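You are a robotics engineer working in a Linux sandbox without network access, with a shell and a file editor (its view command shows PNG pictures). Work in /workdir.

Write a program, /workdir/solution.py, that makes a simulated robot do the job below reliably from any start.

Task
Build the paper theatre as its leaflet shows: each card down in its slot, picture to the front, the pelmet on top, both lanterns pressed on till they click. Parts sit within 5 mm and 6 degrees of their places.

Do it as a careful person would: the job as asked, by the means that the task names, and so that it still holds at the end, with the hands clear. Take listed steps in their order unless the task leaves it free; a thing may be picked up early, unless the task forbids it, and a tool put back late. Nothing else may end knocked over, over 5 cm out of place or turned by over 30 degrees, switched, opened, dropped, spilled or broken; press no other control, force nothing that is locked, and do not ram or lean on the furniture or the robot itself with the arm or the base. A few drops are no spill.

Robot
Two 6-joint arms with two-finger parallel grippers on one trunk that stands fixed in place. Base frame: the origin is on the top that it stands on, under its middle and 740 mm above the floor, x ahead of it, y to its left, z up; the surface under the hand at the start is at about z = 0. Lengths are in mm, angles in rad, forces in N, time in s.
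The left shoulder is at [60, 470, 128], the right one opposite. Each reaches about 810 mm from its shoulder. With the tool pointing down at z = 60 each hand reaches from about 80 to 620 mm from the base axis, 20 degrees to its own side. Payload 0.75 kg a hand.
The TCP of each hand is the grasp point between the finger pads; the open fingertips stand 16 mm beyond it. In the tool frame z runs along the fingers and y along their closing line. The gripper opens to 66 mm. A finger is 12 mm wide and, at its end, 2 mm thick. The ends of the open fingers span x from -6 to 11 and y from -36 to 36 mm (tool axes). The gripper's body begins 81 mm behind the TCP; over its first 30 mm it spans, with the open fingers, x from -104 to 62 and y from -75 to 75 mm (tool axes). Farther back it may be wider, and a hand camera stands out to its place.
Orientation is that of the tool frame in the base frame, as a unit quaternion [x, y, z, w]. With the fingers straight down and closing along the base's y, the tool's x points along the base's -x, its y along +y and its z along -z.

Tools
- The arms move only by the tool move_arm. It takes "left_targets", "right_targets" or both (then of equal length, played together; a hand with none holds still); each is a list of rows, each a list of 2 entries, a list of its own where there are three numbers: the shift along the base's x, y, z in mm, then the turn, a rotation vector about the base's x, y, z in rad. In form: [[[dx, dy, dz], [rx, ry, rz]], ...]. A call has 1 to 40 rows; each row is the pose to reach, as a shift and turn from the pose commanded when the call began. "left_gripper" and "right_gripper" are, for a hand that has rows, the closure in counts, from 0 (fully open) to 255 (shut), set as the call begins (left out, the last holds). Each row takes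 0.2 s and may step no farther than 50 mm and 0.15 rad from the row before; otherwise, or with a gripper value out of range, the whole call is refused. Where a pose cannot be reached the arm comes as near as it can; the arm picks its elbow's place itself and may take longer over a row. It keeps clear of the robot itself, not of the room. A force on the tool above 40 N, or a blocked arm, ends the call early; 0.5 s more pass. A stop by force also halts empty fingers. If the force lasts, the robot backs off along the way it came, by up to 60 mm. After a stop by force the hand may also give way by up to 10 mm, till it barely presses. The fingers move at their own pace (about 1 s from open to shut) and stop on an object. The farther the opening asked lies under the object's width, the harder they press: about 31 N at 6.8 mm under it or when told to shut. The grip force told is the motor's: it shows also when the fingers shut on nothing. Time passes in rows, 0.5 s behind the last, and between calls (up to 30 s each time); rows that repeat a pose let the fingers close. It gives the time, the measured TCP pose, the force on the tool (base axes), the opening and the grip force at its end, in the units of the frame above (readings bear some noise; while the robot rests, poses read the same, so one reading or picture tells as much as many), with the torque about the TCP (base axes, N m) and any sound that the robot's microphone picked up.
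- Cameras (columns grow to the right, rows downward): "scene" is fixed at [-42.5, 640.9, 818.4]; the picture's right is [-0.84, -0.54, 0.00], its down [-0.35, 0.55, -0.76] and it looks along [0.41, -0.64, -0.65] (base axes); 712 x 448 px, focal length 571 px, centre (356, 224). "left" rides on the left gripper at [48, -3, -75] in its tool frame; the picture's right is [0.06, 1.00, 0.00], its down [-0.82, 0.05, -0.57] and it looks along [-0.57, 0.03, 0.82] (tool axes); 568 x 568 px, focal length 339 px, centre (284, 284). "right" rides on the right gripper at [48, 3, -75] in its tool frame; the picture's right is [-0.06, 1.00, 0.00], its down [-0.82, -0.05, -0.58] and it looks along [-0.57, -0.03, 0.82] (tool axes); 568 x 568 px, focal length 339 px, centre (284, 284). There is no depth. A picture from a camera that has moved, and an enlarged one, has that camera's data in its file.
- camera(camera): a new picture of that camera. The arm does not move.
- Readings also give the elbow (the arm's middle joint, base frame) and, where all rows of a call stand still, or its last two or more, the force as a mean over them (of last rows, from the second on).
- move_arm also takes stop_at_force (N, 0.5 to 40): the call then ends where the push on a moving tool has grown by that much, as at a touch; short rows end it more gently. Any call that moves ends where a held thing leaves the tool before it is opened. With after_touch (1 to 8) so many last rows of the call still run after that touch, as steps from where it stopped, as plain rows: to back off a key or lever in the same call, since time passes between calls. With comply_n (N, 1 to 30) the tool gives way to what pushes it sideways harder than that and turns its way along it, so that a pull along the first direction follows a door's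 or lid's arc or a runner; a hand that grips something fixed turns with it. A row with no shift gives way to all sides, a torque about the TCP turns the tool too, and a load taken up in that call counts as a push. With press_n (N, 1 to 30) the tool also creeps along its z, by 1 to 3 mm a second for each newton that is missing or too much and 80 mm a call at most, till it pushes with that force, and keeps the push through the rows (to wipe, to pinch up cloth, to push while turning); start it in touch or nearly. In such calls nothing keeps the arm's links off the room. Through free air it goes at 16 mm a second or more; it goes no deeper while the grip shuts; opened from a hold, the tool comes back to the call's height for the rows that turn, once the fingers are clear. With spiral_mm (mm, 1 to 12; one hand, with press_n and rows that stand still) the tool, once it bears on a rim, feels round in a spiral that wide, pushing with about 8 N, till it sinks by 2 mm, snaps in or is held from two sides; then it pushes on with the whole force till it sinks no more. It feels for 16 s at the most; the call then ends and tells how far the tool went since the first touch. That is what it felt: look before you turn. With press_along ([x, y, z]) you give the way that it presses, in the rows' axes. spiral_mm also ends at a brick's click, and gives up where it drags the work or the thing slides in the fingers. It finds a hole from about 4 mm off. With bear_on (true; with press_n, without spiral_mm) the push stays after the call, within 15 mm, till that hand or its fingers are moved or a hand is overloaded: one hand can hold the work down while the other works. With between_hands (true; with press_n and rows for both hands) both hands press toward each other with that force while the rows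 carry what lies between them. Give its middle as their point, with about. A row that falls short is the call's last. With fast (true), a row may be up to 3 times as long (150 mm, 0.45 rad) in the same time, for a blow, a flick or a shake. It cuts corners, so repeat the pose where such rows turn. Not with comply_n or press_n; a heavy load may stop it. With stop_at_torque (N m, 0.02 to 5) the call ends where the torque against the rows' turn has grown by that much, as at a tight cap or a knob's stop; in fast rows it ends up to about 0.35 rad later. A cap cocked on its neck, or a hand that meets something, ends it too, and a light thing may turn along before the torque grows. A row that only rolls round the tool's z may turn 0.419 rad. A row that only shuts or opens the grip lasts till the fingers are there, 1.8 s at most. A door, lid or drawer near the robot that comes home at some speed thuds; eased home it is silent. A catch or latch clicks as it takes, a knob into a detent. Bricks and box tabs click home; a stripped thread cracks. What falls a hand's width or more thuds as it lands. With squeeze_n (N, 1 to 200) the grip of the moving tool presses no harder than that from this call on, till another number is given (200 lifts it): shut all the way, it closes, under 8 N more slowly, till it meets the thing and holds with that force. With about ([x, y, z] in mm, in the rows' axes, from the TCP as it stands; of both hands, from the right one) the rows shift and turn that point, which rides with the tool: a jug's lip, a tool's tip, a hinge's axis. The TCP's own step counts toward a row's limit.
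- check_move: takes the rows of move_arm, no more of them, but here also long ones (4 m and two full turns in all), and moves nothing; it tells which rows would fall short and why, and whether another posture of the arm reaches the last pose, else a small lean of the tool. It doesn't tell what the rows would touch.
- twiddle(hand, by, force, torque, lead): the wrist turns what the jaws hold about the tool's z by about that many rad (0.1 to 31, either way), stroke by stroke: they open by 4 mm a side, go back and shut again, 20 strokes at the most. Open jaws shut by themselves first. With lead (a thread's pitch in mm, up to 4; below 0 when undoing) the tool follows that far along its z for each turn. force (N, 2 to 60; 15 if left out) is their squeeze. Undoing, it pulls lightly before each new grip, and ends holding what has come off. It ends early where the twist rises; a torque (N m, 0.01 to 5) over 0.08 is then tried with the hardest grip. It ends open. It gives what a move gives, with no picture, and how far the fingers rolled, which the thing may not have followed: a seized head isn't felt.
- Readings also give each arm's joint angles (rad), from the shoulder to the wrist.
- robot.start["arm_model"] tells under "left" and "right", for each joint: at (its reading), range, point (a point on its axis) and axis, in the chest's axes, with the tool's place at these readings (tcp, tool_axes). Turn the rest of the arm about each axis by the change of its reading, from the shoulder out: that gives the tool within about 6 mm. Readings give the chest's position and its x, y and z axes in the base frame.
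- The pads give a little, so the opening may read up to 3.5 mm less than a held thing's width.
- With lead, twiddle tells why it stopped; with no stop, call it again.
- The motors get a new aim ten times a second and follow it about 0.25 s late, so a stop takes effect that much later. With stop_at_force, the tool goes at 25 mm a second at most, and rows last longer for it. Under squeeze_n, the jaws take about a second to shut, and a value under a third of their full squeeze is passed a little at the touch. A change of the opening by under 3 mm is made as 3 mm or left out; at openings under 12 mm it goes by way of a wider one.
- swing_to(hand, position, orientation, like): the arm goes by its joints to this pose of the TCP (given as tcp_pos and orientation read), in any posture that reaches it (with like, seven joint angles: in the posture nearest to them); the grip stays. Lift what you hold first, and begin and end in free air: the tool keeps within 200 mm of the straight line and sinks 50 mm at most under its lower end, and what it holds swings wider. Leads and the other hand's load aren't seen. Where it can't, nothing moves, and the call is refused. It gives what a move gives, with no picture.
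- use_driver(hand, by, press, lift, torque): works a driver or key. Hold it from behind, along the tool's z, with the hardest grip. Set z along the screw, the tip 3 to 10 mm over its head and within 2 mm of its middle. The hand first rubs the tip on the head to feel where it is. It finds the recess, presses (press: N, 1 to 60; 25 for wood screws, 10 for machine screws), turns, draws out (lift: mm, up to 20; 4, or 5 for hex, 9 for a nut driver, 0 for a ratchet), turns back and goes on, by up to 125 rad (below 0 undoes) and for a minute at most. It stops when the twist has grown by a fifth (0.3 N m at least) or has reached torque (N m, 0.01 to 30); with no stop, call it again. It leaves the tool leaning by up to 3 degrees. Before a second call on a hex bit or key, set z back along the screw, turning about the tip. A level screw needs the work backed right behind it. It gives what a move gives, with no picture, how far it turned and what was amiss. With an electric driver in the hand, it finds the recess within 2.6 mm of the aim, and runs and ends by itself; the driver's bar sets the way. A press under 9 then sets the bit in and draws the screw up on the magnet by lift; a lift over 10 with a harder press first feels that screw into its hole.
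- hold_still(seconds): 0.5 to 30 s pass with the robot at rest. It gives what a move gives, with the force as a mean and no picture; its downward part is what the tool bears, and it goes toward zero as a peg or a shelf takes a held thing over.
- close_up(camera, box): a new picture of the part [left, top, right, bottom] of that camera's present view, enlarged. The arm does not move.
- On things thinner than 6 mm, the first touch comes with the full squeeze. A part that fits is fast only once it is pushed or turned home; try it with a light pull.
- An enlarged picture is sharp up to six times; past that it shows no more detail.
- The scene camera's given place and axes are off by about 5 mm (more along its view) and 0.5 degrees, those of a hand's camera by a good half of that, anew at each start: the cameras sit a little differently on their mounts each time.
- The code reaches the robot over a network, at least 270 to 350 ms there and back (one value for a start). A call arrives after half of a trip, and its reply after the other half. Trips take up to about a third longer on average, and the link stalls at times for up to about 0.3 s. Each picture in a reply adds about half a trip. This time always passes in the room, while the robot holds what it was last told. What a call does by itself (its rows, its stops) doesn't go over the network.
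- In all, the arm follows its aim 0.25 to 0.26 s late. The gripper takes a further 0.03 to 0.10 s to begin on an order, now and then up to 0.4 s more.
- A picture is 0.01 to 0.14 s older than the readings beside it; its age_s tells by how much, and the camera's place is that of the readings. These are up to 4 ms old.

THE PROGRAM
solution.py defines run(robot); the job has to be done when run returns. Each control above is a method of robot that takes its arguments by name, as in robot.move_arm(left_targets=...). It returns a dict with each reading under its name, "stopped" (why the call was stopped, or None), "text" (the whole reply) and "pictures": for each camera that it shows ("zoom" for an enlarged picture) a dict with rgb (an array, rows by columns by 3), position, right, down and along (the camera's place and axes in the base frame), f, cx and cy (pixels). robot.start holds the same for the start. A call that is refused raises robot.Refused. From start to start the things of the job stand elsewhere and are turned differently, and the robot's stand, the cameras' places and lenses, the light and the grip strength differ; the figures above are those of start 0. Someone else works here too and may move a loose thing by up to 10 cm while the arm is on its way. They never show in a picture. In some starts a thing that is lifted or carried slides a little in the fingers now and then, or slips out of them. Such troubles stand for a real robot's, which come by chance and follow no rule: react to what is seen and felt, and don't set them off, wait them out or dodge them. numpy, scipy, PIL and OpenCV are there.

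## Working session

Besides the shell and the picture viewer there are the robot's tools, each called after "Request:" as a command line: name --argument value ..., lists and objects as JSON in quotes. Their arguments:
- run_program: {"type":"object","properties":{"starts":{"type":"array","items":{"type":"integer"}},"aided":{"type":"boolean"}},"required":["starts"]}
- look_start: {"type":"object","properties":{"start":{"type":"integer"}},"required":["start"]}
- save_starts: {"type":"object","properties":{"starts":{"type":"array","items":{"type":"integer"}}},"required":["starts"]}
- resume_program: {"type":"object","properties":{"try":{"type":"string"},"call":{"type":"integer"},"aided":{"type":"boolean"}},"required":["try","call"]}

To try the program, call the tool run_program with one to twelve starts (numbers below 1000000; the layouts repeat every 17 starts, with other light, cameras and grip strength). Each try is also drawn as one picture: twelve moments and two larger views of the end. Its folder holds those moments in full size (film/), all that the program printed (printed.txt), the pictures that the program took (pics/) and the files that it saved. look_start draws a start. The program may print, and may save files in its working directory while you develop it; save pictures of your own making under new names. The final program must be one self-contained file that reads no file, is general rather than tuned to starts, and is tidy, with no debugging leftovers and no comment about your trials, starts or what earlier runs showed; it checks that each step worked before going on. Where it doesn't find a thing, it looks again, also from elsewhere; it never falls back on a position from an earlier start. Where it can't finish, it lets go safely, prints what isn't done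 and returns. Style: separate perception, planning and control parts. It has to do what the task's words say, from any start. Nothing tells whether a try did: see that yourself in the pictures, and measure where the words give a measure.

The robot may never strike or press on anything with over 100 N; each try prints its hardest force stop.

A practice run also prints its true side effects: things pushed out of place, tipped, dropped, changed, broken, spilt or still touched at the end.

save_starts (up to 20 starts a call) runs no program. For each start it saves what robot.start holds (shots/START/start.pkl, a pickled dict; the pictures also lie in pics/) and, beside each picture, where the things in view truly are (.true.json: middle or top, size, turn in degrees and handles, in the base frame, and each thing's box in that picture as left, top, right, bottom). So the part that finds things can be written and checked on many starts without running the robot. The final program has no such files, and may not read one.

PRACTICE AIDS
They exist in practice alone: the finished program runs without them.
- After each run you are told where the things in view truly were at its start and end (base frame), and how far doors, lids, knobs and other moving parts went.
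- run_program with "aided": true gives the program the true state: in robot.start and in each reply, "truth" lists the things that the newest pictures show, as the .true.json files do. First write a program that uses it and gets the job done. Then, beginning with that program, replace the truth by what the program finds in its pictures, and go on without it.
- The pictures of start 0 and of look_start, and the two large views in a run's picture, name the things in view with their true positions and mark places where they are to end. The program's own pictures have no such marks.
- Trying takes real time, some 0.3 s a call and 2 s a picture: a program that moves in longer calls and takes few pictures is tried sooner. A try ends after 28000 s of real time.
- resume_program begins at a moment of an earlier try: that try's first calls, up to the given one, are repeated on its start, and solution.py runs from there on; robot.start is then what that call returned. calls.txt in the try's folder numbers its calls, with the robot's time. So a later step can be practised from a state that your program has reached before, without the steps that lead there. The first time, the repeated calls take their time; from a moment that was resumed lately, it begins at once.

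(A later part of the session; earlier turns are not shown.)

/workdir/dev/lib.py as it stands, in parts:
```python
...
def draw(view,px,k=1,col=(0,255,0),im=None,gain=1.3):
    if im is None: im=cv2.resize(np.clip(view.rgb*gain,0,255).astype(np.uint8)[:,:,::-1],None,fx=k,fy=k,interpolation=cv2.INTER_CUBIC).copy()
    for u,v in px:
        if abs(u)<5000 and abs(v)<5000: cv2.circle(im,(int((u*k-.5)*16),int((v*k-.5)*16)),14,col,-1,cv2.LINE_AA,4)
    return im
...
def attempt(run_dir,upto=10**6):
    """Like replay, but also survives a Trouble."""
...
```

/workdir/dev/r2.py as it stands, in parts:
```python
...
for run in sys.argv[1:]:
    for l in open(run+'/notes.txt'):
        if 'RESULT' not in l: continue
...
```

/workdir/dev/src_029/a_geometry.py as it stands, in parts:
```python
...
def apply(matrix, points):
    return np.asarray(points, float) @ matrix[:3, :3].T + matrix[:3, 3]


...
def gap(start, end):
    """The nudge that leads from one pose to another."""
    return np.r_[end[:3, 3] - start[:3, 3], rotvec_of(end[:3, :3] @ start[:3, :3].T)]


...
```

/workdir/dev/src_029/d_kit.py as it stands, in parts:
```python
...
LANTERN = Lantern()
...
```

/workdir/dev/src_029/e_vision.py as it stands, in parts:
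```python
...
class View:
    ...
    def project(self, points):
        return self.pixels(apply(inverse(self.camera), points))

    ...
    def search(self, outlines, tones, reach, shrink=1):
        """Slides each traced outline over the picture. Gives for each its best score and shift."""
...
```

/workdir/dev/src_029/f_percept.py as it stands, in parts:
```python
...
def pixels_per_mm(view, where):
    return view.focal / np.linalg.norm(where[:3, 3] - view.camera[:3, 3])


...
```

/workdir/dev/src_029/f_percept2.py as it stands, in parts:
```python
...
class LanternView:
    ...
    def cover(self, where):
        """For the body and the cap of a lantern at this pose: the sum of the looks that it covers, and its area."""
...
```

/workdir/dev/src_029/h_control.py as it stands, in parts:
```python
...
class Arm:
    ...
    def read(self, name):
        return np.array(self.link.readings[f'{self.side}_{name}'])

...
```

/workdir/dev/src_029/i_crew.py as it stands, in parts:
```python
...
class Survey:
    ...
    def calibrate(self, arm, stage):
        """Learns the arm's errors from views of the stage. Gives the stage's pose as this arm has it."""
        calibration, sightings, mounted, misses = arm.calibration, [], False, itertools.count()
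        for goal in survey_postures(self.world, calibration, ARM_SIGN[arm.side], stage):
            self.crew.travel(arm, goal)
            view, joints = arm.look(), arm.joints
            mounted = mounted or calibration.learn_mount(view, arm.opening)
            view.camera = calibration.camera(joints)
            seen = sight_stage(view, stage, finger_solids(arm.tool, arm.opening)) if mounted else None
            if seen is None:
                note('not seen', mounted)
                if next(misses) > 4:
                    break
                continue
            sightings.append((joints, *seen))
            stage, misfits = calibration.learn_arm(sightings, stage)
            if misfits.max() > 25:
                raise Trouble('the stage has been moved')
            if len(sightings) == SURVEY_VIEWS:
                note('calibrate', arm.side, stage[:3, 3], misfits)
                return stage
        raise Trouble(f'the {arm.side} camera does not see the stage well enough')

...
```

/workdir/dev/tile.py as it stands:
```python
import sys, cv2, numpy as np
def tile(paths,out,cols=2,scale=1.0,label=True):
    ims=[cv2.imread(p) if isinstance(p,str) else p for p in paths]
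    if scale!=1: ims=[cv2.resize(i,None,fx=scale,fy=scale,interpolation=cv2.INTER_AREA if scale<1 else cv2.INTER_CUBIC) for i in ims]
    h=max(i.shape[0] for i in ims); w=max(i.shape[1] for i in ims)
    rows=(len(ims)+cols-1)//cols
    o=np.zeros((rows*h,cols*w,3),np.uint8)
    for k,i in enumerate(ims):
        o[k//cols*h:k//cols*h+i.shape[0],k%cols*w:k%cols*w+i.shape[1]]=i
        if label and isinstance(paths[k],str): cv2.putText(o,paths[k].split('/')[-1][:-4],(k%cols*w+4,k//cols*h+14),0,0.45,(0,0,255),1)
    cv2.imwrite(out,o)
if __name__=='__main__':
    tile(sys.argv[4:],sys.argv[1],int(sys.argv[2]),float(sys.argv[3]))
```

```bash
cd /workdir && cat src/d_kit.py | sed -n 1,205p; cat dev/pv.py
```

```text
# ======================================================================================================
# The kit and the hand. A card's frame lies at the middle of its shoulders, with its picture toward -x.
# Outlines are given as (right, up) on the picture; a board's frame lies at the middle of its top.
# ======================================================================================================

TAB_DEPTH = 12.0
STAGE_TOP, RACK_TOP = 22.0, 16.0


def on_face(line, x):
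    return np.array([(x, -right, up) for right, up in line], float)


def closed(line):
    return line + line[:1]


def symmetric(right_half):
    return closed(right_half + [(-right, up) for right, up in right_half[::-1]])


def grass(half_width):
    return [(half_width, 0), (half_width, 3), (half_width - 4, 5.2)]


def star(right, up, radius):
    angles = np.arange(11) * np.pi / 5
    return list([right, up] + np.c_[np.sin(angles), np.cos(angles)] * radius * np.resize([1, 0.42], (11, 1)))


def ring(radius, height):
    angles = np.arange(32) * np.pi / 16
    return np.c_[radius * np.cos(angles), radius * np.sin(angles), np.full(32, height)]


class Card:
    """A kind of card: its painted outlines, the length of its tab and where fingertips may take it."""
    foot, depth = -Z * TAB_DEPTH, TAB_DEPTH    # its lowest point, and how far that goes in
    tilts, yaws = np.radians(range(0, 49, 8)), [0.0]
    slip = spread([0.3, 2, 3], [10, 0.1, 0.1])    # how far from where it is thought to be it may sit in the fingers

    def __init__(self, name, paint, tab, grips, thickness=3.0):
        self.name, self.tab, self.grips, self.thickness = name, tab, on_face(grips, 0), thickness
        self.opening = thickness + (11 if grips[0][1] < 90 and thickness < 5 else 20)
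        outline = np.vstack(paint)
        self.height = outline[:, 1].max()
        self.edges = Edges.of([on_face(line, -self.thickness / 2) for line in paint], np.ptp(outline, axis=0).sum() / 70)
        faces = np.r_[on_face(outline, -self.thickness / 2), on_face(outline, self.thickness / 2)]
        self.solid = Solid.round(faces)
        self.skin = np.r_[self.solid.skin(8), box([0], [-tab / 2, 0, tab / 2], [-TAB_DEPTH])]
        tab_line = [(-tab / 2, 0), (-tab / 2, -TAB_DEPTH), (tab / 2, -TAB_DEPTH), (tab / 2, 0)]
        self.border = Edges.of([on_face(line, 0) for line in (paint[0], tab_line)], 0.5).points

    def edges_from(self, eye):
        """The edges that show from a point in the card's frame."""
        return self.edges


class Pelmet(Card):
    """The thick card with a groove in its underside. Its red reaches round its top and ends as far as a seam."""
    OUTLINE = symmetric([(99.6, -9.35), (99.6, 13.7), (42.8, 13.7), (37.8, 20.1), (29.9, 24.7), (19.9, 27.6), (8, 29.3)])
    TRIM = [[(100, 9.65), (-100, 9.65)], [(-100, 11.6), (100, 11.6)], star(21.9, 16.6, 3.5), star(-21.9, 16.6, 3.5)]
    SEAM = 7.2    # behind the face
    slip = spread([1.5, 2, 3], [10, 0.5, 0.5])

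    def __init__(self):
        super().__init__('pelmet', [self.OUTLINE] + self.TRIM, 200, [(0, 8)], 11.0)
        face = -self.thickness / 2
        rim = [on_face(self.OUTLINE[:-1], face)]
        self.rim = Edges.of(rim, 4, tone=GREEN) + Edges.of([rim[0][:2], rim[0][-2:]], 1.5, tone=GREEN)
        self.trim = Edges.of([on_face(line, face) for line in self.TRIM + [self.OUTLINE[-2:]]], 6, tone=GREEN)
        self.crest = Solid.round(np.r_[rim[0][2:-2], rim[0][2:-2] + X * self.thickness])

    def edges_from(self, eye):
        facing = ((eye - self.rim.points) * np.cross(X, self.rim.along)).sum(1) > 0
        edges = self.trim + self.rim[~facing] + self.rim[facing].moved(pose(X * self.SEAM))
        return edges[edges.seen_from(eye, [self.crest], -0.2)]


FLOWER_BED = Card('flower bed', [symmetric([
    (56, 0), (56, 11), (53.6, 15.7), (48, 17.8), (42.7, 16), (39.5, 18.8), (36, 19.7), (32.5, 18.8), (29.4, 16.1),
    (24, 17.8), (18.6, 16.1), (15.5, 18.8), (12, 19.7), (8.5, 18.8), (5.4, 16.1), (1.5, 17.6)])],
    90, [(0, 7), (-24, 7), (24, 7)])
GOOSE = Card('goose', [
    [(-5, 5.8), (-12, 5.2), (-16, 3), (-16, 0)] + grass(16) + [(3, 5.9), (2.9, 11.6), (5, 12.4), (9.7, 15.6), (12.1, 21),
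     (12.6, 27), (11.6, 34), (11.3, 41), (11.9, 45), (18.4, 46.4), (13.2, 48.9), (11.7, 51.4), (8.8, 52.4), (5.3, 50.7),
     (3.2, 47), (3.4, 38), (3, 30.6), (1.4, 27.8), (-4, 26.6), (-12, 26.3), (-18.6, 27.1), (-16.3, 20.4), (-12.2, 15.1),
     (-4.9, 11.6), (-5, 5.8)],
    closed([(-13, 23.6), (-9, 18.5), (-4, 16.3), (0, 16), (3.5, 18), (5, 21.3), (2, 23.5), (-4, 24.7)]),
    [(1.1, 11.3), (1.1, 5.9), (-3.1, 5.9), (-3.1, 11.3)]],
    24, [(7.5, 30)])
OWL = Card('owl', [symmetric(grass(16) + [
    (6.1, 5.7), (6.1, 9.4), (10, 12.5), (12.6, 17.2), (14.5, 15.9), (17.5, 16), (19.2, 19.5), (18.7, 24), (16.3, 29),
    (12.8, 31.2), (10.8, 35.2), (6.8, 39.2), (1.1, 53.3), (2.4, 55.5), (1.2, 57.7)])],
    26, [(0, 32)])
CAKE = Card('cake', [symmetric([
    (13, 0), (13, 3), (3, 3), (3, 11.8), (20, 11.8), (20, 15), (17, 15), (17, 29.7), (12, 29.7), (12, 42.7),
    (7.5, 42.7), (7.5, 52.7), (1.3, 52.7), (1.3, 62), (2, 65.5), (0.7, 68.5)])],
    20, [(0, 38)])
HILLS = Card('hills', [closed([
    (-84, 0), (84, 0), (84, 38.7), (73, 42.2), (60, 44.8), (45, 45.8), (30, 44.7), (16, 41.5), (4, 37), (-6, 44),
    (-17, 49.3), (-30, 52.8), (-42, 53.7), (-56, 52.5), (-70, 48.2), (-84, 40)])],
    130, [(-40, 36), (42, 30), (-60, 34), (62, 28)])
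FIR = Card('fir tree', [symmetric(grass(16.2) + [
    (3, 6), (3, 15.3), (22.6, 16.8), (11.2, 34.2), (19.2, 35), (9.9, 51.5), (15.2, 52.2), (7.8, 67.8), (10.7, 68.3),
    (0.1, 99.8)])],
    28, [(0, 72)])
BLOSSOM = Card('blossom tree', [closed([(-4.7, 5.9), (-10.2, 5.2), (-14.2, 3), (-14.2, 0)] + grass(14.2) + [
    (4.7, 5.9), (3.2, 20), (3.1, 50.4), (9.3, 50), (14.3, 51.8), (17.8, 57), (17.8, 62.7), (14.7, 68.3), (14.2, 76),
    (15.8, 79.5), (16.2, 85.2), (13, 90.4), (7.4, 93.3), (2.4, 92.5), (-1.9, 89.9), (-7.6, 90), (-11.9, 88.8),
    (-15.9, 85.2), (-16.9, 79.5), (-15.2, 74), (-14.9, 67), (-17.8, 60.8), (-17.6, 55.2), (-14.4, 50.2), (-8.8, 48),
    (-3.1, 49), (-3.2, 20)])],
    22, [(0, 74), (0, 80)])
SKY = Card('night sky', [symmetric([(84, 0), (84, 111), (82, 116), (77, 118)])], 150, [(0, 98), (-45, 98), (45, 98)])
DRAPE = [(-11.2, 0), (11.2, 0), (9.5, 12), (7, 25), (3, 36), (2.4, 40), (2.7, 44), (5.5, 51), (13, 66), (20, 84),
         (24.5, 98), (26.6, 109), (26.8, 122), (-11.2, 122)]
LEFT_CURTAIN = Card('left curtain', [closed(DRAPE)], 18, [(5, 102)])
RIGHT_CURTAIN = Card('right curtain', [closed([(-right, up) for right, up in DRAPE[::-1]])], 18, [(-5, 102)])
PELMET = Pelmet()
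PELMET_SLOT, PELMET_PLACE = (-35, 0, 0), (-60, 0, LEFT_CURTAIN.height)
CURTAIN_SPAN = 156.0    # between the middles of the curtains' tops


class Lantern:
    """Its frame lies at the middle of its base, with z toward its cap."""
    name, thickness, opening, height = 'lantern', 16.0, 28.0, 21.0
    foot, depth = np.zeros(3), 8.0
    grips, tilts, yaws = [Z * 5.0], [0.0], np.radians(range(0, 360, 30))
    body = np.r_[ring(8, 0), ring(8, 14.1)]
    cap = [np.r_[ring(8, 14.1), ring(3.6, 18.5)], np.r_[ring(3.6, 18.5), ring(2, 21)]]
    solid = Solid.round(np.r_[body[::4], cap[1][32::4]])
    skin, edges = solid.corners, Edges.of([ring(9, 2), ring(9, 12)], 2)


LANTERN = Lantern()

# The leaflet's cards in its order: the kind, its rack and its slot there, and its slot on the stage.
CARD_STEPS = [
    (FLOWER_BED, 0, (-85, 0), (-36, 0)),
    (GOOSE, 0, (-35, -70), (-12, 25)),
    (OWL, 0, (-35, 70), (-12, -25)),
    (CAKE, 0, (-35, 0), (12, 0)),
    (HILLS, 0, (20, 0), (36, 0)),
    (FIR, 1, (20, 0), (12, 50)),
    (FIR, 1, (85, -75), (12, -50)),
    (BLOSSOM, 1, (20, 70), (-12, 70)),
    (BLOSSOM, 1, (20, -70), (-12, -70)),
    (SKY, 0, (85, 0), (60, 0)),
    (LEFT_CURTAIN, 1, (85, 5), (-60, 83)),
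    (RIGHT_CURTAIN, 1, (85, 75), (-60, -83)),
]
PEGS, PEG_RADIUS = [(-60, 34), (-60, -34)], 3.0


def slot_rim(card, x, y):
    half = card.tab / 2
    sides = [[(x + sign * 2.9, y - sign * half, 0), (x + sign * 2.9, y + sign * half, 0)] for sign in (1, -1)]
    ends = [[(x + sign * across, y + sign * (half + 1.8), 0) for across in (1.5, -1.5)] for sign in (1, -1)]
    return Edges.of(sides, min(6, card.tab / 6), floor=0.55) + Edges.of(ends, 1.5, floor=0.55)


class Board:
    """The stage or a rack."""

    def __init__(self, name, depth, width, height):
        self.name, self.height = name, height
        x, y = depth / 2, width / 2
        self.rim = Edges.of([closed([(-x, -y, 0), (-x, y, 0), (x, y, 0), (x, -y, 0)])], 7)
        self.solid = Solid.round(box([-x, x], [-y, y], [-height, 0]))


STAGE = Board('stage', 150, 206, STAGE_TOP)
SLOT_RIMS = functools.reduce(Edges.__add__, [slot_rim(card, *slot) for card, _, _, slot in CARD_STEPS])
RACK = Board('rack', 200, 210, RACK_TOP)

# The hand, in the tool's frame. A finger's y is counted from its place at the opening.
FINGERTIP = np.array([2.6, -0.6, 16])
FINGER_LINES = [[(13.4, 13.6, -12), (7.9, 2.5, 14.5)], [(6, 0.05, 16), (-1.5, 0.05, 15.8)],
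                [(-2.83, 0.21, 14), (-22.4, 5.62, -40)]]
FINGER = Solid.round(np.r_[box([-2.3, 7.6], [0, 2], [16]), box([-23, 21], [5.6, 25], [-40]),
                           box([-28, 28], [7, 26], [-52]), box([-22, 22], [8, 26], [-74])])
HAND_BODY = [Solid.round(box(*sides)) for sides in (
    ([-26, 24], [-77, 77], [-100, -74]), ([-112, -35], [-30, 30], [-142, -97]), ([-40, 36], [-36, 36], [-230, -100]))]
HAND_CAMERA = Solid.round(box([20, 64], [-14, 14], [-94, -72]))
FINGER_SKIN = FINGER.skin(5)
BODY_SKIN = np.vstack([solid.skin(12) for solid in HAND_BODY + [HAND_CAMERA]])
MIRROR = np.diag([1.0, -1, 1, 1])


def finger_edges(opening):
    lines = [np.array(line) + Y * opening / 2 for line in FINGER_LINES]
    return Edges.of(lines + [apply(MIRROR, line[::-1]) for line in lines], 2)


def finger_solids(tool, opening):
    return [FINGER.moved(tool @ side @ pose(Y * opening / 2)) for side in (np.eye(4), MIRROR)]


def hand_solids(tool, opening):
    return finger_solids(tool, opening) + [solid.moved(tool) for solid in HAND_BODY + [HAND_CAMERA]]


def hand_skin(opening):
    finger = FINGER_SKIN + Y * opening / 2
    return np.r_[finger, apply(MIRROR, finger), BODY_SKIN]
"""python3 dev/pv.py run cols scale call...: tiles logged pictures (turned upright) into view/a.png"""
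import sys,pickle,cv2,numpy as np
st,L=pickle.load(open(sys.argv[1]+'/log.pkl','rb')); cols=int(sys.argv[2]); k=float(sys.argv[3]); ims=[]
for i in map(int,sys.argv[4:]):
    p=list(L[i-1][2]['pictures'].values())[0]; im=cv2.imdecode(p['rgb'],1)[:,:,::-1]
    if p['down'][2]>0: im=im[::-1,::-1]
    im=cv2.resize(np.clip(im*1.25,0,255).astype(np.uint8),(int(568*k),)*2,interpolation=cv2.INTER_AREA); cv2.putText(im,str(i),(4,16),0,.55,(0,255,0),1); ims.append(im)
ims+=[ims[0]*0]*(-len(ims)%cols)
cv2.imwrite('view/a.png',np.vstack([np.hstack(ims[i:i+cols]) for i in range(0,len(ims),cols)]))
```

```bash
cd /workdir && python3 dev/pv.py runs/029_start20 4 0.62 597 598 612 618 619 644 660 676 693 712 734 745
```

```text
(no output)
```

View /workdir/view/a.png

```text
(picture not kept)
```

```bash
cd /workdir && cat src/f_percept.py; cat dev/lib.py
```

```text
# ======================================================================================================
# Perception: the arms' true poses, and the things on the table
# ======================================================================================================


def placement(x, y, yaw, height):
    return pose([x, y, height], turn(Z * yaw))


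def level(board, height=STAGE_TOP):
    return placement(*board[:2, 3], rotvec_of(board[:3, :3])[2], height)


class Calibration:
    """Where an arm's tool and camera truly are, given the angles that its motors read."""
    SPREADS = np.r_[[0.07] * 6, spread(3, 0.6), spread(1.5, 0.3)]

    def __init__(self, chain, mount):
        self.chain, self.mount = chain, mount
        self.adopt(np.zeros(18))

    def adopt(self, errors):
        self.offsets, self.base, self.flange = errors[:6], twist(errors[6:12]), twist(errors[12:])

    def tool(self, joints):
        return self.base @ self.chain.forward(joints + self.offsets) @ self.flange

    def camera(self, joints):
        return self.tool(joints) @ self.mount

    def joints(self, tool, seed):
        solved = self.chain.solve(inverse(self.base) @ tool @ inverse(self.flange), seed + self.offsets)
        return None if solved is None else solved - self.offsets

    def learn_mount(self, view, opening):
        """Finds the camera's place on the hand from the outline of the fingers."""
        sight = Sight(view, finger_edges(opening), lambda error: inverse(self.mount @ twist(error)))
        fit = refine([sight], spread([2, 2, 4], 0.3), radius=14)
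        if fit.shares[0] > 0.7:
            self.mount = self.mount @ twist(fit.unknowns)
        return fit.shares[0] > 0.7

    def learn_arm(self, sightings, stage):
        """Fits the arm's errors to sightings of the stage. Gives the stage's pose and each sighting's misfit."""
        guess = np.r_[stage[:2, 3], rotvec_of(stage[:3, :3])[2]]
        weights = [np.linalg.cholesky(np.linalg.inv(0.1 * doubt + np.diag(spread(0.15, 0.03) ** 2))).T
                   for _, _, doubt in sightings]

        def misfits(values):
            self.adopt(values[3:] * self.SPREADS)
            board = placement(*(guess + values[:3] * [100, 100, 1]), STAGE_TOP)
            return board, np.array([weight @ gap(np.eye(4), inverse(board @ camera) @ self.camera(joints))
                                    for (joints, camera, _), weight in zip(sightings, weights)])

        best = least_squares(lambda values: np.r_[misfits(values)[1].ravel(), values], np.zeros(21), ftol=1e-4).x
        board, misfit = misfits(best)
        return board, np.linalg.norm(misfit, axis=1)


def visible(view, edges, where, solids):
    """Those edges of a thing at this pose that no solid hides from the camera."""
    return edges[edges.moved(where).seen_from(view.camera[:3, 3], solids)]


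def shown(view, card, where, solids):
    return visible(view, card.edges_from(apply(inverse(where), view.camera[:3, 3])), where, solids)


def sight_of(view, edges, where):
    """A sight whose unknowns shift and turn the thing in its own frame."""
    relative = inverse(view.camera) @ where
    return Sight(view, edges, lambda change: relative @ twist(change))


def pixels_per_mm(view, where):
    return view.focal / np.linalg.norm(where[:3, 3] - view.camera[:3, 3])


def planar_guesses(spacing, count, yaw_deg, heights=(0,)):
    steps = spacing * (np.arange(count) - (count - 1) / 2)
    return [np.array([x, y, z, 0, 0, yaw]) for x in steps for y in steps for z in heights
            for yaw in np.radians(3 * np.arange(-(yaw_deg // 3), yaw_deg // 3 + 1))]


def discover_stage(view, near):
    """The stage's rough pose, searched for widely by a camera whose own pose is only roughly known."""
    sight = sight_of(view, SLOT_RIMS[::2], near)
    fit = locate(sight, spread([200, 200, 15], [4, 4, 30]), planar_guesses(110, 5, 30, (-12, 12)),
                 70 * pixels_per_mm(view, near), shrink=2, tries=6)
    in_view = view.holds(sight.pixels(fit.unknowns)).mean()
    return near @ twist(fit.unknowns) if fit.shares[0] * in_view > 0.6 else None


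def sight_stage(view, stage, solids):
    """The camera's pose in the frame of the bare stage, with its covariance, or None."""
    sight = Sight(view, visible(view, SLOT_RIMS, stage, solids),
                  lambda error: inverse(view.camera @ twist(error)) @ stage)
    guesses = [np.r_[0, 0, depth, 0, 0, roll] for depth in (-12, 0, 12) for roll in np.radians(np.arange(-9, 9.1, 1.5))]
    fit = locate(sight, spread(12, 4), guesses, 70, tries=2)
    if fit.shares[0] * view.holds(sight.pixels(fit.unknowns)).sum() < 0.6 * len(SLOT_RIMS):
        return None
    return inverse(sight.place(fit.unknowns)), fit.doubt


def stage_edges(eye, solids):
    """The stage's edges that show from a point in its frame. Its top is brighter than its sides, and it is redder
    than the open table, in shadow too."""
    rim = STAGE.rim
    facing = ((eye - rim.points) * np.cross(Z, rim.along)).sum(1) > 0
    near, outline = rim[facing], rim[~facing & (rim.along[:, 0] == 0)] + rim[facing].moved(pose(-Z * STAGE_TOP))
    edges = (SLOT_RIMS + replace(near, floor=near.floor + 0.7)
             + replace(outline, along=-outline.along, floor=outline.floor + 0.7, tone=np.full(len(outline), HUE)))
    return edges[edges.seen_from(eye, solids)]


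def find_stage(view, near, solids, reach):
    """The stage's pose as this camera has it, or None."""
    to_stage = inverse(near)
    edges = stage_edges(apply(to_stage, view.camera[:3, 3]), [solid.moved(to_stage) for solid in solids])
    edges = edges[view.holds(view.project(apply(near, edges.points)), -reach * pixels_per_mm(view, near) * (reach > 10))]
    if len(edges) < 20:
        return None
    found, share = find_board(view, edges, near, reach, min(reach // 2, 21))
    note('  stage', gap(near, found) * [1, 1, 1, 57, 57, 57], share, len(edges))
    return found if share > (0.55 if reach < 10 else 0.7) else None


def rack_edges(number):
    edges = RACK.rim
    for card, rack, slot, _ in CARD_STEPS:
        if rack == number:
            edges += card.edges[::4].moved(pose([*slot, 0]))
    return edges


def find_board(view, edges, near, reach, yaw_deg):
    """The pose of a level board that lies within this reach of where it is expected, and the share of it seen."""
    count = int(np.ceil(reach / 55))
    fit = locate(sight_of(view, edges, near), spread([reach, reach, 0.4], [0.1, 0.1, yaw_deg + 1]),
                 planar_guesses(110, count, yaw_deg), min(reach, 70) * pixels_per_mm(view, near),
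                 shrink=1 if count == 1 else 2, tries=count ** 2)
    found = near @ twist(fit.unknowns)
    return found, fit.shares[0] * view.holds(view.project(apply(found, edges.points))).mean()


def find_standing(view, card, near, solids, reach=6):
    """The pose of a card that stands in a slot, where it may lean, and the share of it seen; None where it is hidden."""
    edges = shown(view, card, near, solids)
    if len(edges) < 25:
        return near, None
    guesses = [np.r_[0, 0, 0, 0, lean, 0] for lean in np.radians(np.arange(-3, 3.1, 0.5))]
    fit = locate(sight_of(view, edges, near), spread([0.5, 1, 1], [0.7, 2, 0.7]), guesses, reach * pixels_per_mm(view, near))
    return near @ twist(fit.unknowns), fit.shares[0]


def find_held(view, card, tool, hold, solids):
    """The pose of a card in the tool's frame, and the share of it seen. It can slide and swing between the fingers."""
    pinch = apply(inverse(hold), FINGERTIP)
    relative = inverse(view.camera) @ tool @ hold

    def slid(change):
        return pose(pinch + change[:3], turn(change[3:])) @ pose(-pinch)

    edges = shown(view, card, tool @ hold, solids)
    if len(edges) < 25:
        return hold, 0.0
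    guesses = [np.r_[0, 0, 0, swing, 0, 0] for swing in np.radians(np.arange(-20, 20.1, 2))]
    fit = locate(Sight(view, edges, lambda change: relative @ slid(change)), card.slip, guesses,
                 14 * pixels_per_mm(view, tool @ hold), shrink=2, tries=2)
    return hold @ slid(fit.unknowns), fit.shares[0]


def edge_on_lines(card, eye):
    """The points of a card that make its lines in a view from nearly within its plane."""
    rays = (card.border - eye)[:, 1:]
    middle = unit(rays.mean(0))
    sectors = np.round(np.arctan2(rays @ (middle[::-1] * [1, -1]), rays @ middle) / 0.008)
    order = np.lexsort((np.linalg.norm(rays, axis=1), sectors))
    first = np.flatnonzero(np.diff(sectors[order], prepend=-np.inf))
    near, far = card.border[order[first]], card.border[order[np.r_[first[1:], 0] - 1]]
    face = X * card.thickness / 2 * np.sign(eye[0])
    return np.r_[near + face, near - face, (far + face)[:len(far) * (abs(eye[0]) > card.thickness / 2)]]


def find_plane(view, card, tool, hold, solids):
    """The card's pose in the tool's frame, with its plane as the hand's own camera sees it, edge on."""
    pinch, where = apply(inverse(hold), FINGERTIP), tool @ hold
    points = edge_on_lines(card, apply(inverse(where), view.camera[:3, 3]))
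    pixels = view.project(apply(where, points))
    seen = view.holds(pixels, 12) & ~np.any([solid.hides(view.camera[:3, 3], apply(where, points), 0.3) for solid in solids], axis=0)
    points, pixels = points[seen], pixels[seen]
    across = view.project(apply(where, points + X)) - pixels
    normal, offsets = unit(across.mean(0)), np.arange(-16, 16.01, 0.125)
    contrast = view.contrast(pixels, normal, offsets)
    levers = np.c_[np.ones(len(points)), points[:, 2] - pinch[2], pinch[1] - points[:, 1]] * (across @ normal)[:, None]
    spreads, best = np.array([0.8, 0.012, 0.012]), np.zeros(3)
    for width in (2.5, 0.4):
        trials = best + box(*[np.linspace(-width, width, 21)] * 3) * spreads
        columns = np.clip(np.round((trials @ levers.T - offsets[0]) * 8).astype(int), 0, len(offsets) - 1)
        scores = contrast[np.arange(len(points)), columns].mean(1)
        chosen = np.argmax(scores - 0.004 * ((trials / spreads) ** 2).sum(1))
        best = trials[chosen]
    note('  plane', best * [1, 57.3, 57.3], scores[chosen], len(points))
    return hold @ pose(pinch + X * best[0], turn([0, best[1], best[2]])) @ pose(-pinch), scores[chosen]
import glob, pickle, sys, json, os
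sys.path.insert(0,'/workdir/dev')
for _f in sorted(glob.glob('/workdir/src/*.py')): exec(compile(open(_f).read(),_f,'exec'))
from tile import tile
np.set_printoptions(precision=2,suppress=True,linewidth=170)
def told(p): return pose(p['position'],Rotation.from_matrix(np.c_[p['right'],p['down'],p['along']]).as_matrix())
def reading(last,h): return pose(last[h+'_tcp_pos'],Rotation.from_quat(last[h+'_orientation']).as_matrix())
def draw(view,px,k=1,col=(0,255,0),im=None,gain=1.3):
    if im is None: im=cv2.resize(np.clip(view.rgb*gain,0,255).astype(np.uint8)[:,:,::-1],None,fx=k,fy=k,interpolation=cv2.INTER_CUBIC).copy()
    for u,v in px:
        if abs(u)<5000 and abs(v)<5000: cv2.circle(im,(int((u*k-.5)*16),int((v*k-.5)*16)),14,col,-1,cv2.LINE_AA,4)
    return im
def show(im,name='view/a.png'): cv2.imwrite(name,im[:,:,::-1])
_note=note
exec(open('/workdir/dev/devtail.py').read())
def replay(run_dir,upto=10**6):
    """Runs the current sources against a log, as far as it goes. Gives the Builder."""
    _LOG.clear(); _NOTES.clear()
    b=Builder(_Recorder(None,(run_dir,upto)))
    try: b.build()
    except _EndOfLog: pass
    return b
def logged(run_dir):
    st,L=pickle.load(open(run_dir+'/log.pkl','rb')); return st,L
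def picture(L,i): return list(_dress(L[i-1][2])['pictures'].values())[0]
def attempt(run_dir,upto=10**6):
    """Like replay, but also survives a Trouble."""
    _LOG.clear(); _NOTES.clear()
    b=Builder(_Recorder(None,(run_dir,upto)))
    try: b.build()
    except _EndOfLog: pass
    except Exception:
        import traceback; print(traceback.format_exc()[-500:]); b.tb=sys.exc_info()[2]
    return b
def frame_of(b,name):
    tb=b.tb
    while tb:
        if tb.tb_frame.f_code.co_name==name: return tb.tb_frame.f_locals
        tb=tb.tb_next
```

```bash
cd /workdir && cat > /tmp/t1.py <<'EOF'
exec(open('/workdir/dev/lib.py').read())
import io,contextlib
cap=[]
_fr=fit_resting
def fit_resting(looks,x,y,floor):
    r=_fr(looks,x,y,floor); cap.append((looks,x,y,floor,r)); return r
b=attempt('runs/029_start19',121)
ims=[]
for looks,x,y,floor,(w,s) in cap[-5:]:
    print(x,y,floor,apply(w,Z*7),w[:3,2],s,looks.cover(w))
    v=looks.view; k=6 if pixels_per_mm(v,w)<2 else 3
    im=draw(v,v.project(apply(w,np.r_[LANTERN.body,LANTERN.cap[1]])),k)
    c=(v.project(apply(w,Z*7))*k).astype(int); im=cv2.copyMakeBorder(im,200,200,200,200,0); ims.append(im[c[1]:c[1]+400,c[0]:c[0]+400])
cv2.imwrite('view/a.png',np.hstack([ims[0],ims[3],ims[4]]))
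EOF
python3 /tmp/t1.py | tail -6
```

```text
Stopped: the robot refused a call: . Not done: lantern, flower bed, goose, owl, cake, hills, fir tree, fir tree, blossom tree, blossom tree, night sky, left curtain, right curtain, pelmet.
211.23065500168963 -249.42194695404388 16.0 [ 203.62 -250.86   24.  ] [1.   0.05 0.  ] 0.8725456424388562 (array([580.18,  -4.11]), array([599.89,   4.11]))
283.34819584022125 -299.2306820960837 16.0 [ 280.16 -300.45   24.  ] [-0.16 -0.99  0.  ] -0.3826701030545411 (array([-170.65,  -44.26]), array([306.44,  79.67]))
394.18152676243096 -228.14325193945615 16.0 [ 387.91 -222.53   24.  ] [-0.87  0.5   0.  ] 0.24155168208566088 (array([19.57, 11.37]), array([126.33, 126.44]))
203.61725888280682 -250.8628030449388 16.0 [ 211.07 -248.32   24.  ] [ 0.38 -0.92  0.  ] 0.9257438611119041 (array([2572.93, 1172.82]), array([2812.11, 1276.78]))
203.61725888280682 -250.8628030449388 0.0 [ 198.01 -247.42    8.  ] [ 0.35 -0.94  0.  ] 0.9550612019044332 (array([1956.01,  896.7 ]), array([2062.  ,  903.78]))
```

View /workdir/view/a.png

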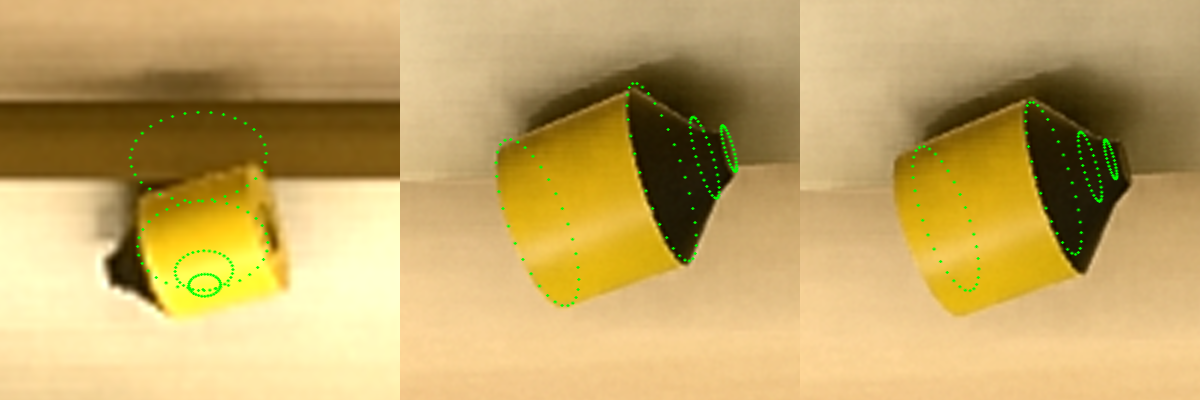

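```bash
cd /workdir && cat > dev/tab.py <<'EOF'
"""python3 dev/tab.py 029: per errand: calls used, attempts, strokes, regrips, faults"""
import sys,glob,re
for d in sorted(glob.glob(f'runs/{sys.argv[1]}_start*'),key=lambda s:int(s.split('start')[1])):
    rows=[];cur=None
    for l in open(d+'/notes.txt'):
        m=re.match(r'\[(\d+)\]\s+(.*)',l)
        if not m: continue
        n,t=int(m[1]),m[2]
        if t.startswith('plan '):
            w=t.split(); i=w.index('tilt'); cur=dict(name=' '.join(w[1:i-1])[:7].replace(' ',''),side=w[i-1][0],tilt=float(w[i+1]),n0=n,n=n,stage=0,stroke=0,grip=0,peck=0,sweep=0,f=[]); rows.append(cur)
        elif cur:
            cur['n']=n
            for k,p in (('stroke','stroke'),('grip','gripped'),('peck','PECK'),('sweep','swept'),('stage','plane')):
                if t.startswith(p): cur[k]+=1
            if t.startswith('AT'): cur['stage']+=1
            if t.startswith(('FAULT','AGAIN','GIVE')): cur['f'].append(t[:50].strip())
        elif t.startswith(('FAULT','AGAIN','GIVE','not seen')): print('   survey',t[:60].strip())
    print(d.split('_')[1],' '.join(f"{r['name']}/{r['side']}{r['tilt']:.0f}:{r['n']-r['n0']}"+''.join(f'{c}{r[k]}' for c,k,lim in (('A','stage',1),('S','stroke',0),('G','grip',1),('P','peck',1),('W','sweep',0)) if r[k]>lim)+(str(r['f']) if r['f'] else '') for r in rows))
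EOF
python3 dev/tab.py 029 | cut -c1-700
```

```text
start17 lantern/r0:95P2 lantern/r0:9['FAULT a lantern is not where it was'] lantern/r0:28 lantern/r45:28 lantern/r0:57P2 flower/l32:32S6 goose/r24:28 owl/l40:36S4 cake/l32:31 hills/l32:29 firtre/r0:37 firtre/r0:37 blossom/r0:34S1 blossom/r0:32 nights/l40:90A5S18 leftcu/r8:34 rightc/r0:32 pelmet/r0:45
start18 lantern/r0:46 lantern/r0:57P2 flower/r32:26 goose/r16:47A2S6 owl/l40:35S1 cake/l32:35S1 hills/l32:29 firtre/r0:36 firtre/r0:37 blossom/r0:31 blossom/r0:33 nights/l40:114A5S24 leftcu/r0:34 rightc/r0:42S6 pelmet/r0:57W1
start19 lantern/r0:52 lantern/r35:8['FAULT a lantern is not where it was'] lantern/r35:8['FAULT a lantern is not where it was'] lantern/r35:8['FAULT a lantern is not where it was'] lantern/r35:8['FAULT a lantern is not where it was'] lantern/r35:8['FAULT a lantern is not where it was'] lantern/r35:8['FAULT a lantern is not where it was'] lantern/r35:8['FAULT a lantern is not where it was'] lantern/r35:8['FAULT a lantern is not where it was'] lantern/r35:5['FAULT a lantern is not where it was', 'GIVE UP ceback (most recent call last):']
start20 lantern/r0:89P3 lantern/r0:67P2 flower/l24:45A2S2 goose/r16:48A2S6 owl/l32:37 cake/l32:37S2 hills/l24:71A3S7 firtre/r0:35 firtre/r0:37 blossom/r0:34S1 blossom/r0:33 nights/l32:187A8S36['FAULT the night sky does not go in', 'GIVE UP line 2130, in build']
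start21 lantern/r0:46 lantern/r0:31 lantern/r45:28 lantern/r0:47 flower/r16:34S6 goose/r8:30 owl/r40:30 cake/r16:34 hills/r24:18['FAULT something is in the way of taking the hills'] hills/r24:17['FAULT something is in the way of taking the hills'] hills/r24:35S4 firtre/r0:37 firtre/r0:40S1 blossom/r0:51A2S6 blossom/r0:34 nights/r40:84A4S19 leftcu/r0:41S2 rightc/r0:36 pelmet/r0:62W1
start22 lantern/r0:48 lantern/r0:42 flower/l16:30S2 goose/l16:33S4 owl/l24:65S6G3 cake/l16:33 hills/l8:32 firtre/r0:40 firtre/r0:37 blossom/r8:28 blossom/r0:33 nights/l16:36 leftcu/r16:33 rightc/r0:35 pelmet/r0:43
start23 lantern/r0:76P3 lantern/r0:65P2 flower/r16:43A2S2 goose/r8:30 owl/r40:47A2S6 cake/r16:40S4 hills/r24:17['FAULT something is in the way of taking the hills'] hills/r24:83A4S9 firtre/r0:36 firtre/r0:37 blossom/r0:31 blossom/r0:35 nights/r48:31S1 leftcu/r0:37 rightc/r0:39 pelmet/r0:43
start24 lantern/r0:47 lantern/r0:40 flower/l16:32S2 goose/l16:30 owl/l24:35 cake/l16:38 hills/l24:95A4S18 firtre/r8:37 firtre/r0:39 blossom/r16:29 blossom/r0:31 nights/l24:40S1 leftcu/r16:49S6 rightc/r0:33 pelmet/r0:40
```

```bash
cd /workdir && cat > /tmp/own.py <<'EOF'
import glob,re,sys,numpy as np
np.set_printoptions(precision=2,suppress=True,linewidth=200)
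rows={}
for d in sorted(glob.glob(f'runs/{sys.argv[1]}_start*')):
    L=[re.match(r'\[(\d+)\]\s+(.*)',l) for l in open(d+'/notes.txt')]; L=[(int(m[1]),m[2]) for m in L if m]
    name=None
    for i,(n,t) in enumerate(L):
        if t.startswith('plan '): w=t.split(); name=' '.join(w[1:w.index('tilt')])
        if t.startswith('stage') and i and L[i-1][1].startswith('stage') and n-L[i-1][0]==2 and name:
            v=[float(x) for x in re.findall(r'-?\d+\.?\d*',t)]
            rows.setdefault(name,[]).append((d[-2:],v))
for k,r in rows.items():
    print(k,' | '.join(f"{s}: {v[0]:.1f} {v[1]:.1f} {v[5]:.1f}° {v[6]:.2f}/{v[7]:.0f}" for s,v in r[:9]))
EOF
python3 /tmp/own.py 029 | cut -c1-330
```

```text
lantern right 17: 1.1 -0.2 0.2° 0.95/130 | 17: 1.5 -0.5 0.3° 0.95/124 | 17: 0.0 -0.5 0.2° 0.98/128 | 17: 0.3 -0.2 0.1° 0.97/152 | 18: 0.9 0.0 -0.0° 0.96/107 | 18: -0.1 -0.3 -0.2° 0.97/109 | 18: 0.1 -0.3 -0.2° 0.94/123 | 19: 0.0 0.1 -0.2° 0.97/110 | 20: -0.8 -0.6 -0.3° 0.98/109
flower bed left 17: 0.5 0.6 0.2° 0.96/159 | 20: 0.5 -0.2 0.3° 0.95/132 | 20: 0.4 -0.3 0.2° 0.96/125 | 22: 0.0 1.2 0.3° 0.96/113 | 24: 0.8 0.4 0.4° 0.98/109
goose right 17: 0.2 -0.5 0.2° 0.99/173 | 18: 0.8 0.4 -0.1° 0.99/144 | 18: 0.4 0.0 -0.0° 1.00/140 | 20: 0.4 0.4 0.0° 1.00/149 | 20: 0.4 0.2 0.1° 0.99/148 | 21: -1.1 -1.8 -0.1° 0.94/160 | 23: 0.5 -0.4 -0.1° 0.99/136
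owl left 17: 0.4 0.8 0.3° 0.98/129 | 18: 0.3 0.7 0.2° 0.95/135 | 20: 0.8 -0.7 0.3° 0.95/129 | 22: 0.5 0.8 0.2° 0.96/141 | 24: -0.2 0.7 0.3° 0.97/149
cake left 17: -0.2 0.4 0.0° 0.93/162 | 18: 0.8 -0.6 0.1° 0.96/162 | 20: 0.5 -0.7 0.1° 0.97/153 | 22: 0.8 -0.5 -0.1° 0.95/122 | 24: 0.1 -0.1 0.1° 0.98/123
hills left 17: -0.0 0.9 0.1° 0.95/130 | 18: 0.7 0.7 0.1° 0.95/146 | 20: 0.6 -0.2 0.2° 0.96/101 | 20: 0.4 0.0 0.1° 0.94/105 | 20: 0.3 -0.1 -0.0° 0.95/101 | 22: 0.3 0.2 -0.0° 0.93/130 | 24: -0.1 0.8 0.1° 0.97/105 | 24: 0.2 0.8 0.0° 0.96/127 | 24: 0.2 0.9 0.1° 0.96/142
fir tree right 17: 0.4 -0.7 0.2° 0.99/124 | 17: -0.7 0.1 0.1° 1.00/118 | 18: 1.2 0.3 0.1° 0.98/128 | 18: 0.4 0.2 0.1° 0.99/108 | 20: 0.7 -0.4 -0.0° 0.98/130 | 20: -1.0 -0.6 -0.2° 1.00/116 | 21: 1.4 -0.6 0.3° 0.99/130 | 21: -0.3 -0.6 0.1° 1.00/115 | 22: 1.2 -0.6 0.1° 0.98/127
blossom tree right 17: 0.8 -0.9 0.2° 1.00/82 | 17: -0.9 -0.3 0.1° 0.96/140 | 18: 0.8 0.1 0.1° 0.98/86 | 18: -0.1 0.7 -0.0° 0.98/124 | 20: -0.1 -0.1 -0.1° 0.98/81 | 20: -1.2 -0.3 -0.2° 0.95/134 | 21: 0.5 -0.9 0.3° 0.97/87 | 21: 0.1 -0.6 0.1° 0.97/87 | 21: -0.6 -1.8 -0.1° 0.91/139
night sky left 17: 3.3 -2.5 -1.9° 0.60/67 | 17: 3.1 -2.3 -1.9° 0.58/64 | 17: 3.3 -1.8 -1.5° 0.62/58 | 17: 0.6 -0.3 0.1° 0.74/53 | 17: 1.2 0.1 0.2° 0.65/46 | 18: 3.9 -2.4 -2.1° 0.59/59 | 18: 3.7 -2.4 -2.0° 0.64/61 | 18: 4.0 -1.8 -1.9° 0.60/63 | 18: 4.1 -0.4 -1.3° 0.60/58
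left curtain right 17: 2.0 -0.6 0.2° 0.95/39 | 18: 0.4 0.4 0.0° 1.00/41 | 21: 0.3 -1.3 0.2° 0.96/48 | 22: 1.0 0.2 0.1° 0.96/25 | 23: 1.9 0.6 0.2° 0.95/44 | 24: -0.5 -0.5 -0.5° 0.96/27
right curtain right 17: -0.8 -0.4 0.1° 0.95/78 | 18: -0.5 0.3 -0.1° 0.97/76 | 21: -0.9 -1.7 -0.1° 0.91/80 | 22: -0.0 0.5 0.1° 0.99/74 | 23: -0.8 -1.0 -0.1° 0.97/75 | 24: -1.6 -0.5 -0.2° 0.99/77
flower bed right 18: 1.1 0.4 -0.0° 0.98/132 | 21: 1.5 -0.5 0.2° 0.98/126 | 23: 1.6 0.2 -0.2° 0.94/105 | 23: 1.9 0.5 -0.2° 0.93/101
owl right 21: -0.1 -1.6 0.1° 0.97/208 | 23: 0.6 -0.4 0.0° 0.97/206 | 23: 0.3 -0.4 0.0° 0.98/203
cake right 21: -0.3 -1.1 0.1° 0.97/147 | 23: 0.5 -0.7 0.1° 0.98/126
hills right 21: 0.1 -0.2 0.1° 1.00/110 | 23: 0.6 -0.7 0.3° 0.99/105 | 23: 0.6 -0.7 0.1° 0.99/99 | 23: 0.7 -0.7 0.0° 0.99/86 | 23: 0.5 -0.7 0.1° 0.99/99
night sky right 21: 1.5 1.1 1.5° 0.85/41 | 21: 1.2 1.7 1.4° 0.85/39 | 21: 2.6 2.1 2.5° 0.84/38 | 21: 1.2 1.3 1.3° 0.86/36 | 23: 1.4 -1.3 0.2° 0.96/27
goose left 22: 0.4 1.0 0.0° 0.97/143 | 24: -0.2 0.3 0.1° 0.97/146
```

```bash
cd /workdir && cat > /tmp/t2.py <<'EOF'
exec(open('/workdir/dev/lib.py').read())
cap=[]
_fb=find_board
def find_board(view,edges,near,reach,yaw):
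    r=_fb(view,edges,near,reach,yaw)
    if reach==4: cap.append((view,edges,near,r))
    return r
out=[]
for s in (17,21):
    txt=open(f'runs/029_start{s}/notes.txt').read()
    import re
    n=int(re.search(r'\[(\d+)\] plan night',txt)[1])
    b=attempt(f'runs/029_start{s}',n+24)
    out.append(cap[-1])
pickle.dump([(v.rgb,v.focal,v.centre,v.camera,e.points,e.tone,near,r) for v,e,near,r in out],open('/tmp/own.pkl','wb'))
ims=[]
for v,e,near,(f,sh) in out:
    print(gap(near,f)*[1,1,1,57,57,57],sh)
    im=draw(v,v.project(apply(near,e.points)),2,gain=1.8); im=draw(v,v.project(apply(f,e.points)),2,(255,0,255),im)
    ims.append(im[:520,250:950][::-1,::-1])
cv2.imwrite('view/a.png',np.hstack(ims))
EOF
time python3 /tmp/t2.py | tail -4
```

```text
Stopped: the robot refused a call: . Not done: night sky, left curtain, right curtain, pelmet.
Stopped: the robot refused a call: . Not done: night sky, left curtain, right curtain, pelmet.
[ 3.3  -2.5   0.18 -0.03  0.06 -1.94] 0.5970149253731343
[1.51 1.06 0.37 0.02 0.04 1.49] 0.8536585365853658
real	1m22.861s
user	1m19.498s
sys	0m3.868s
```

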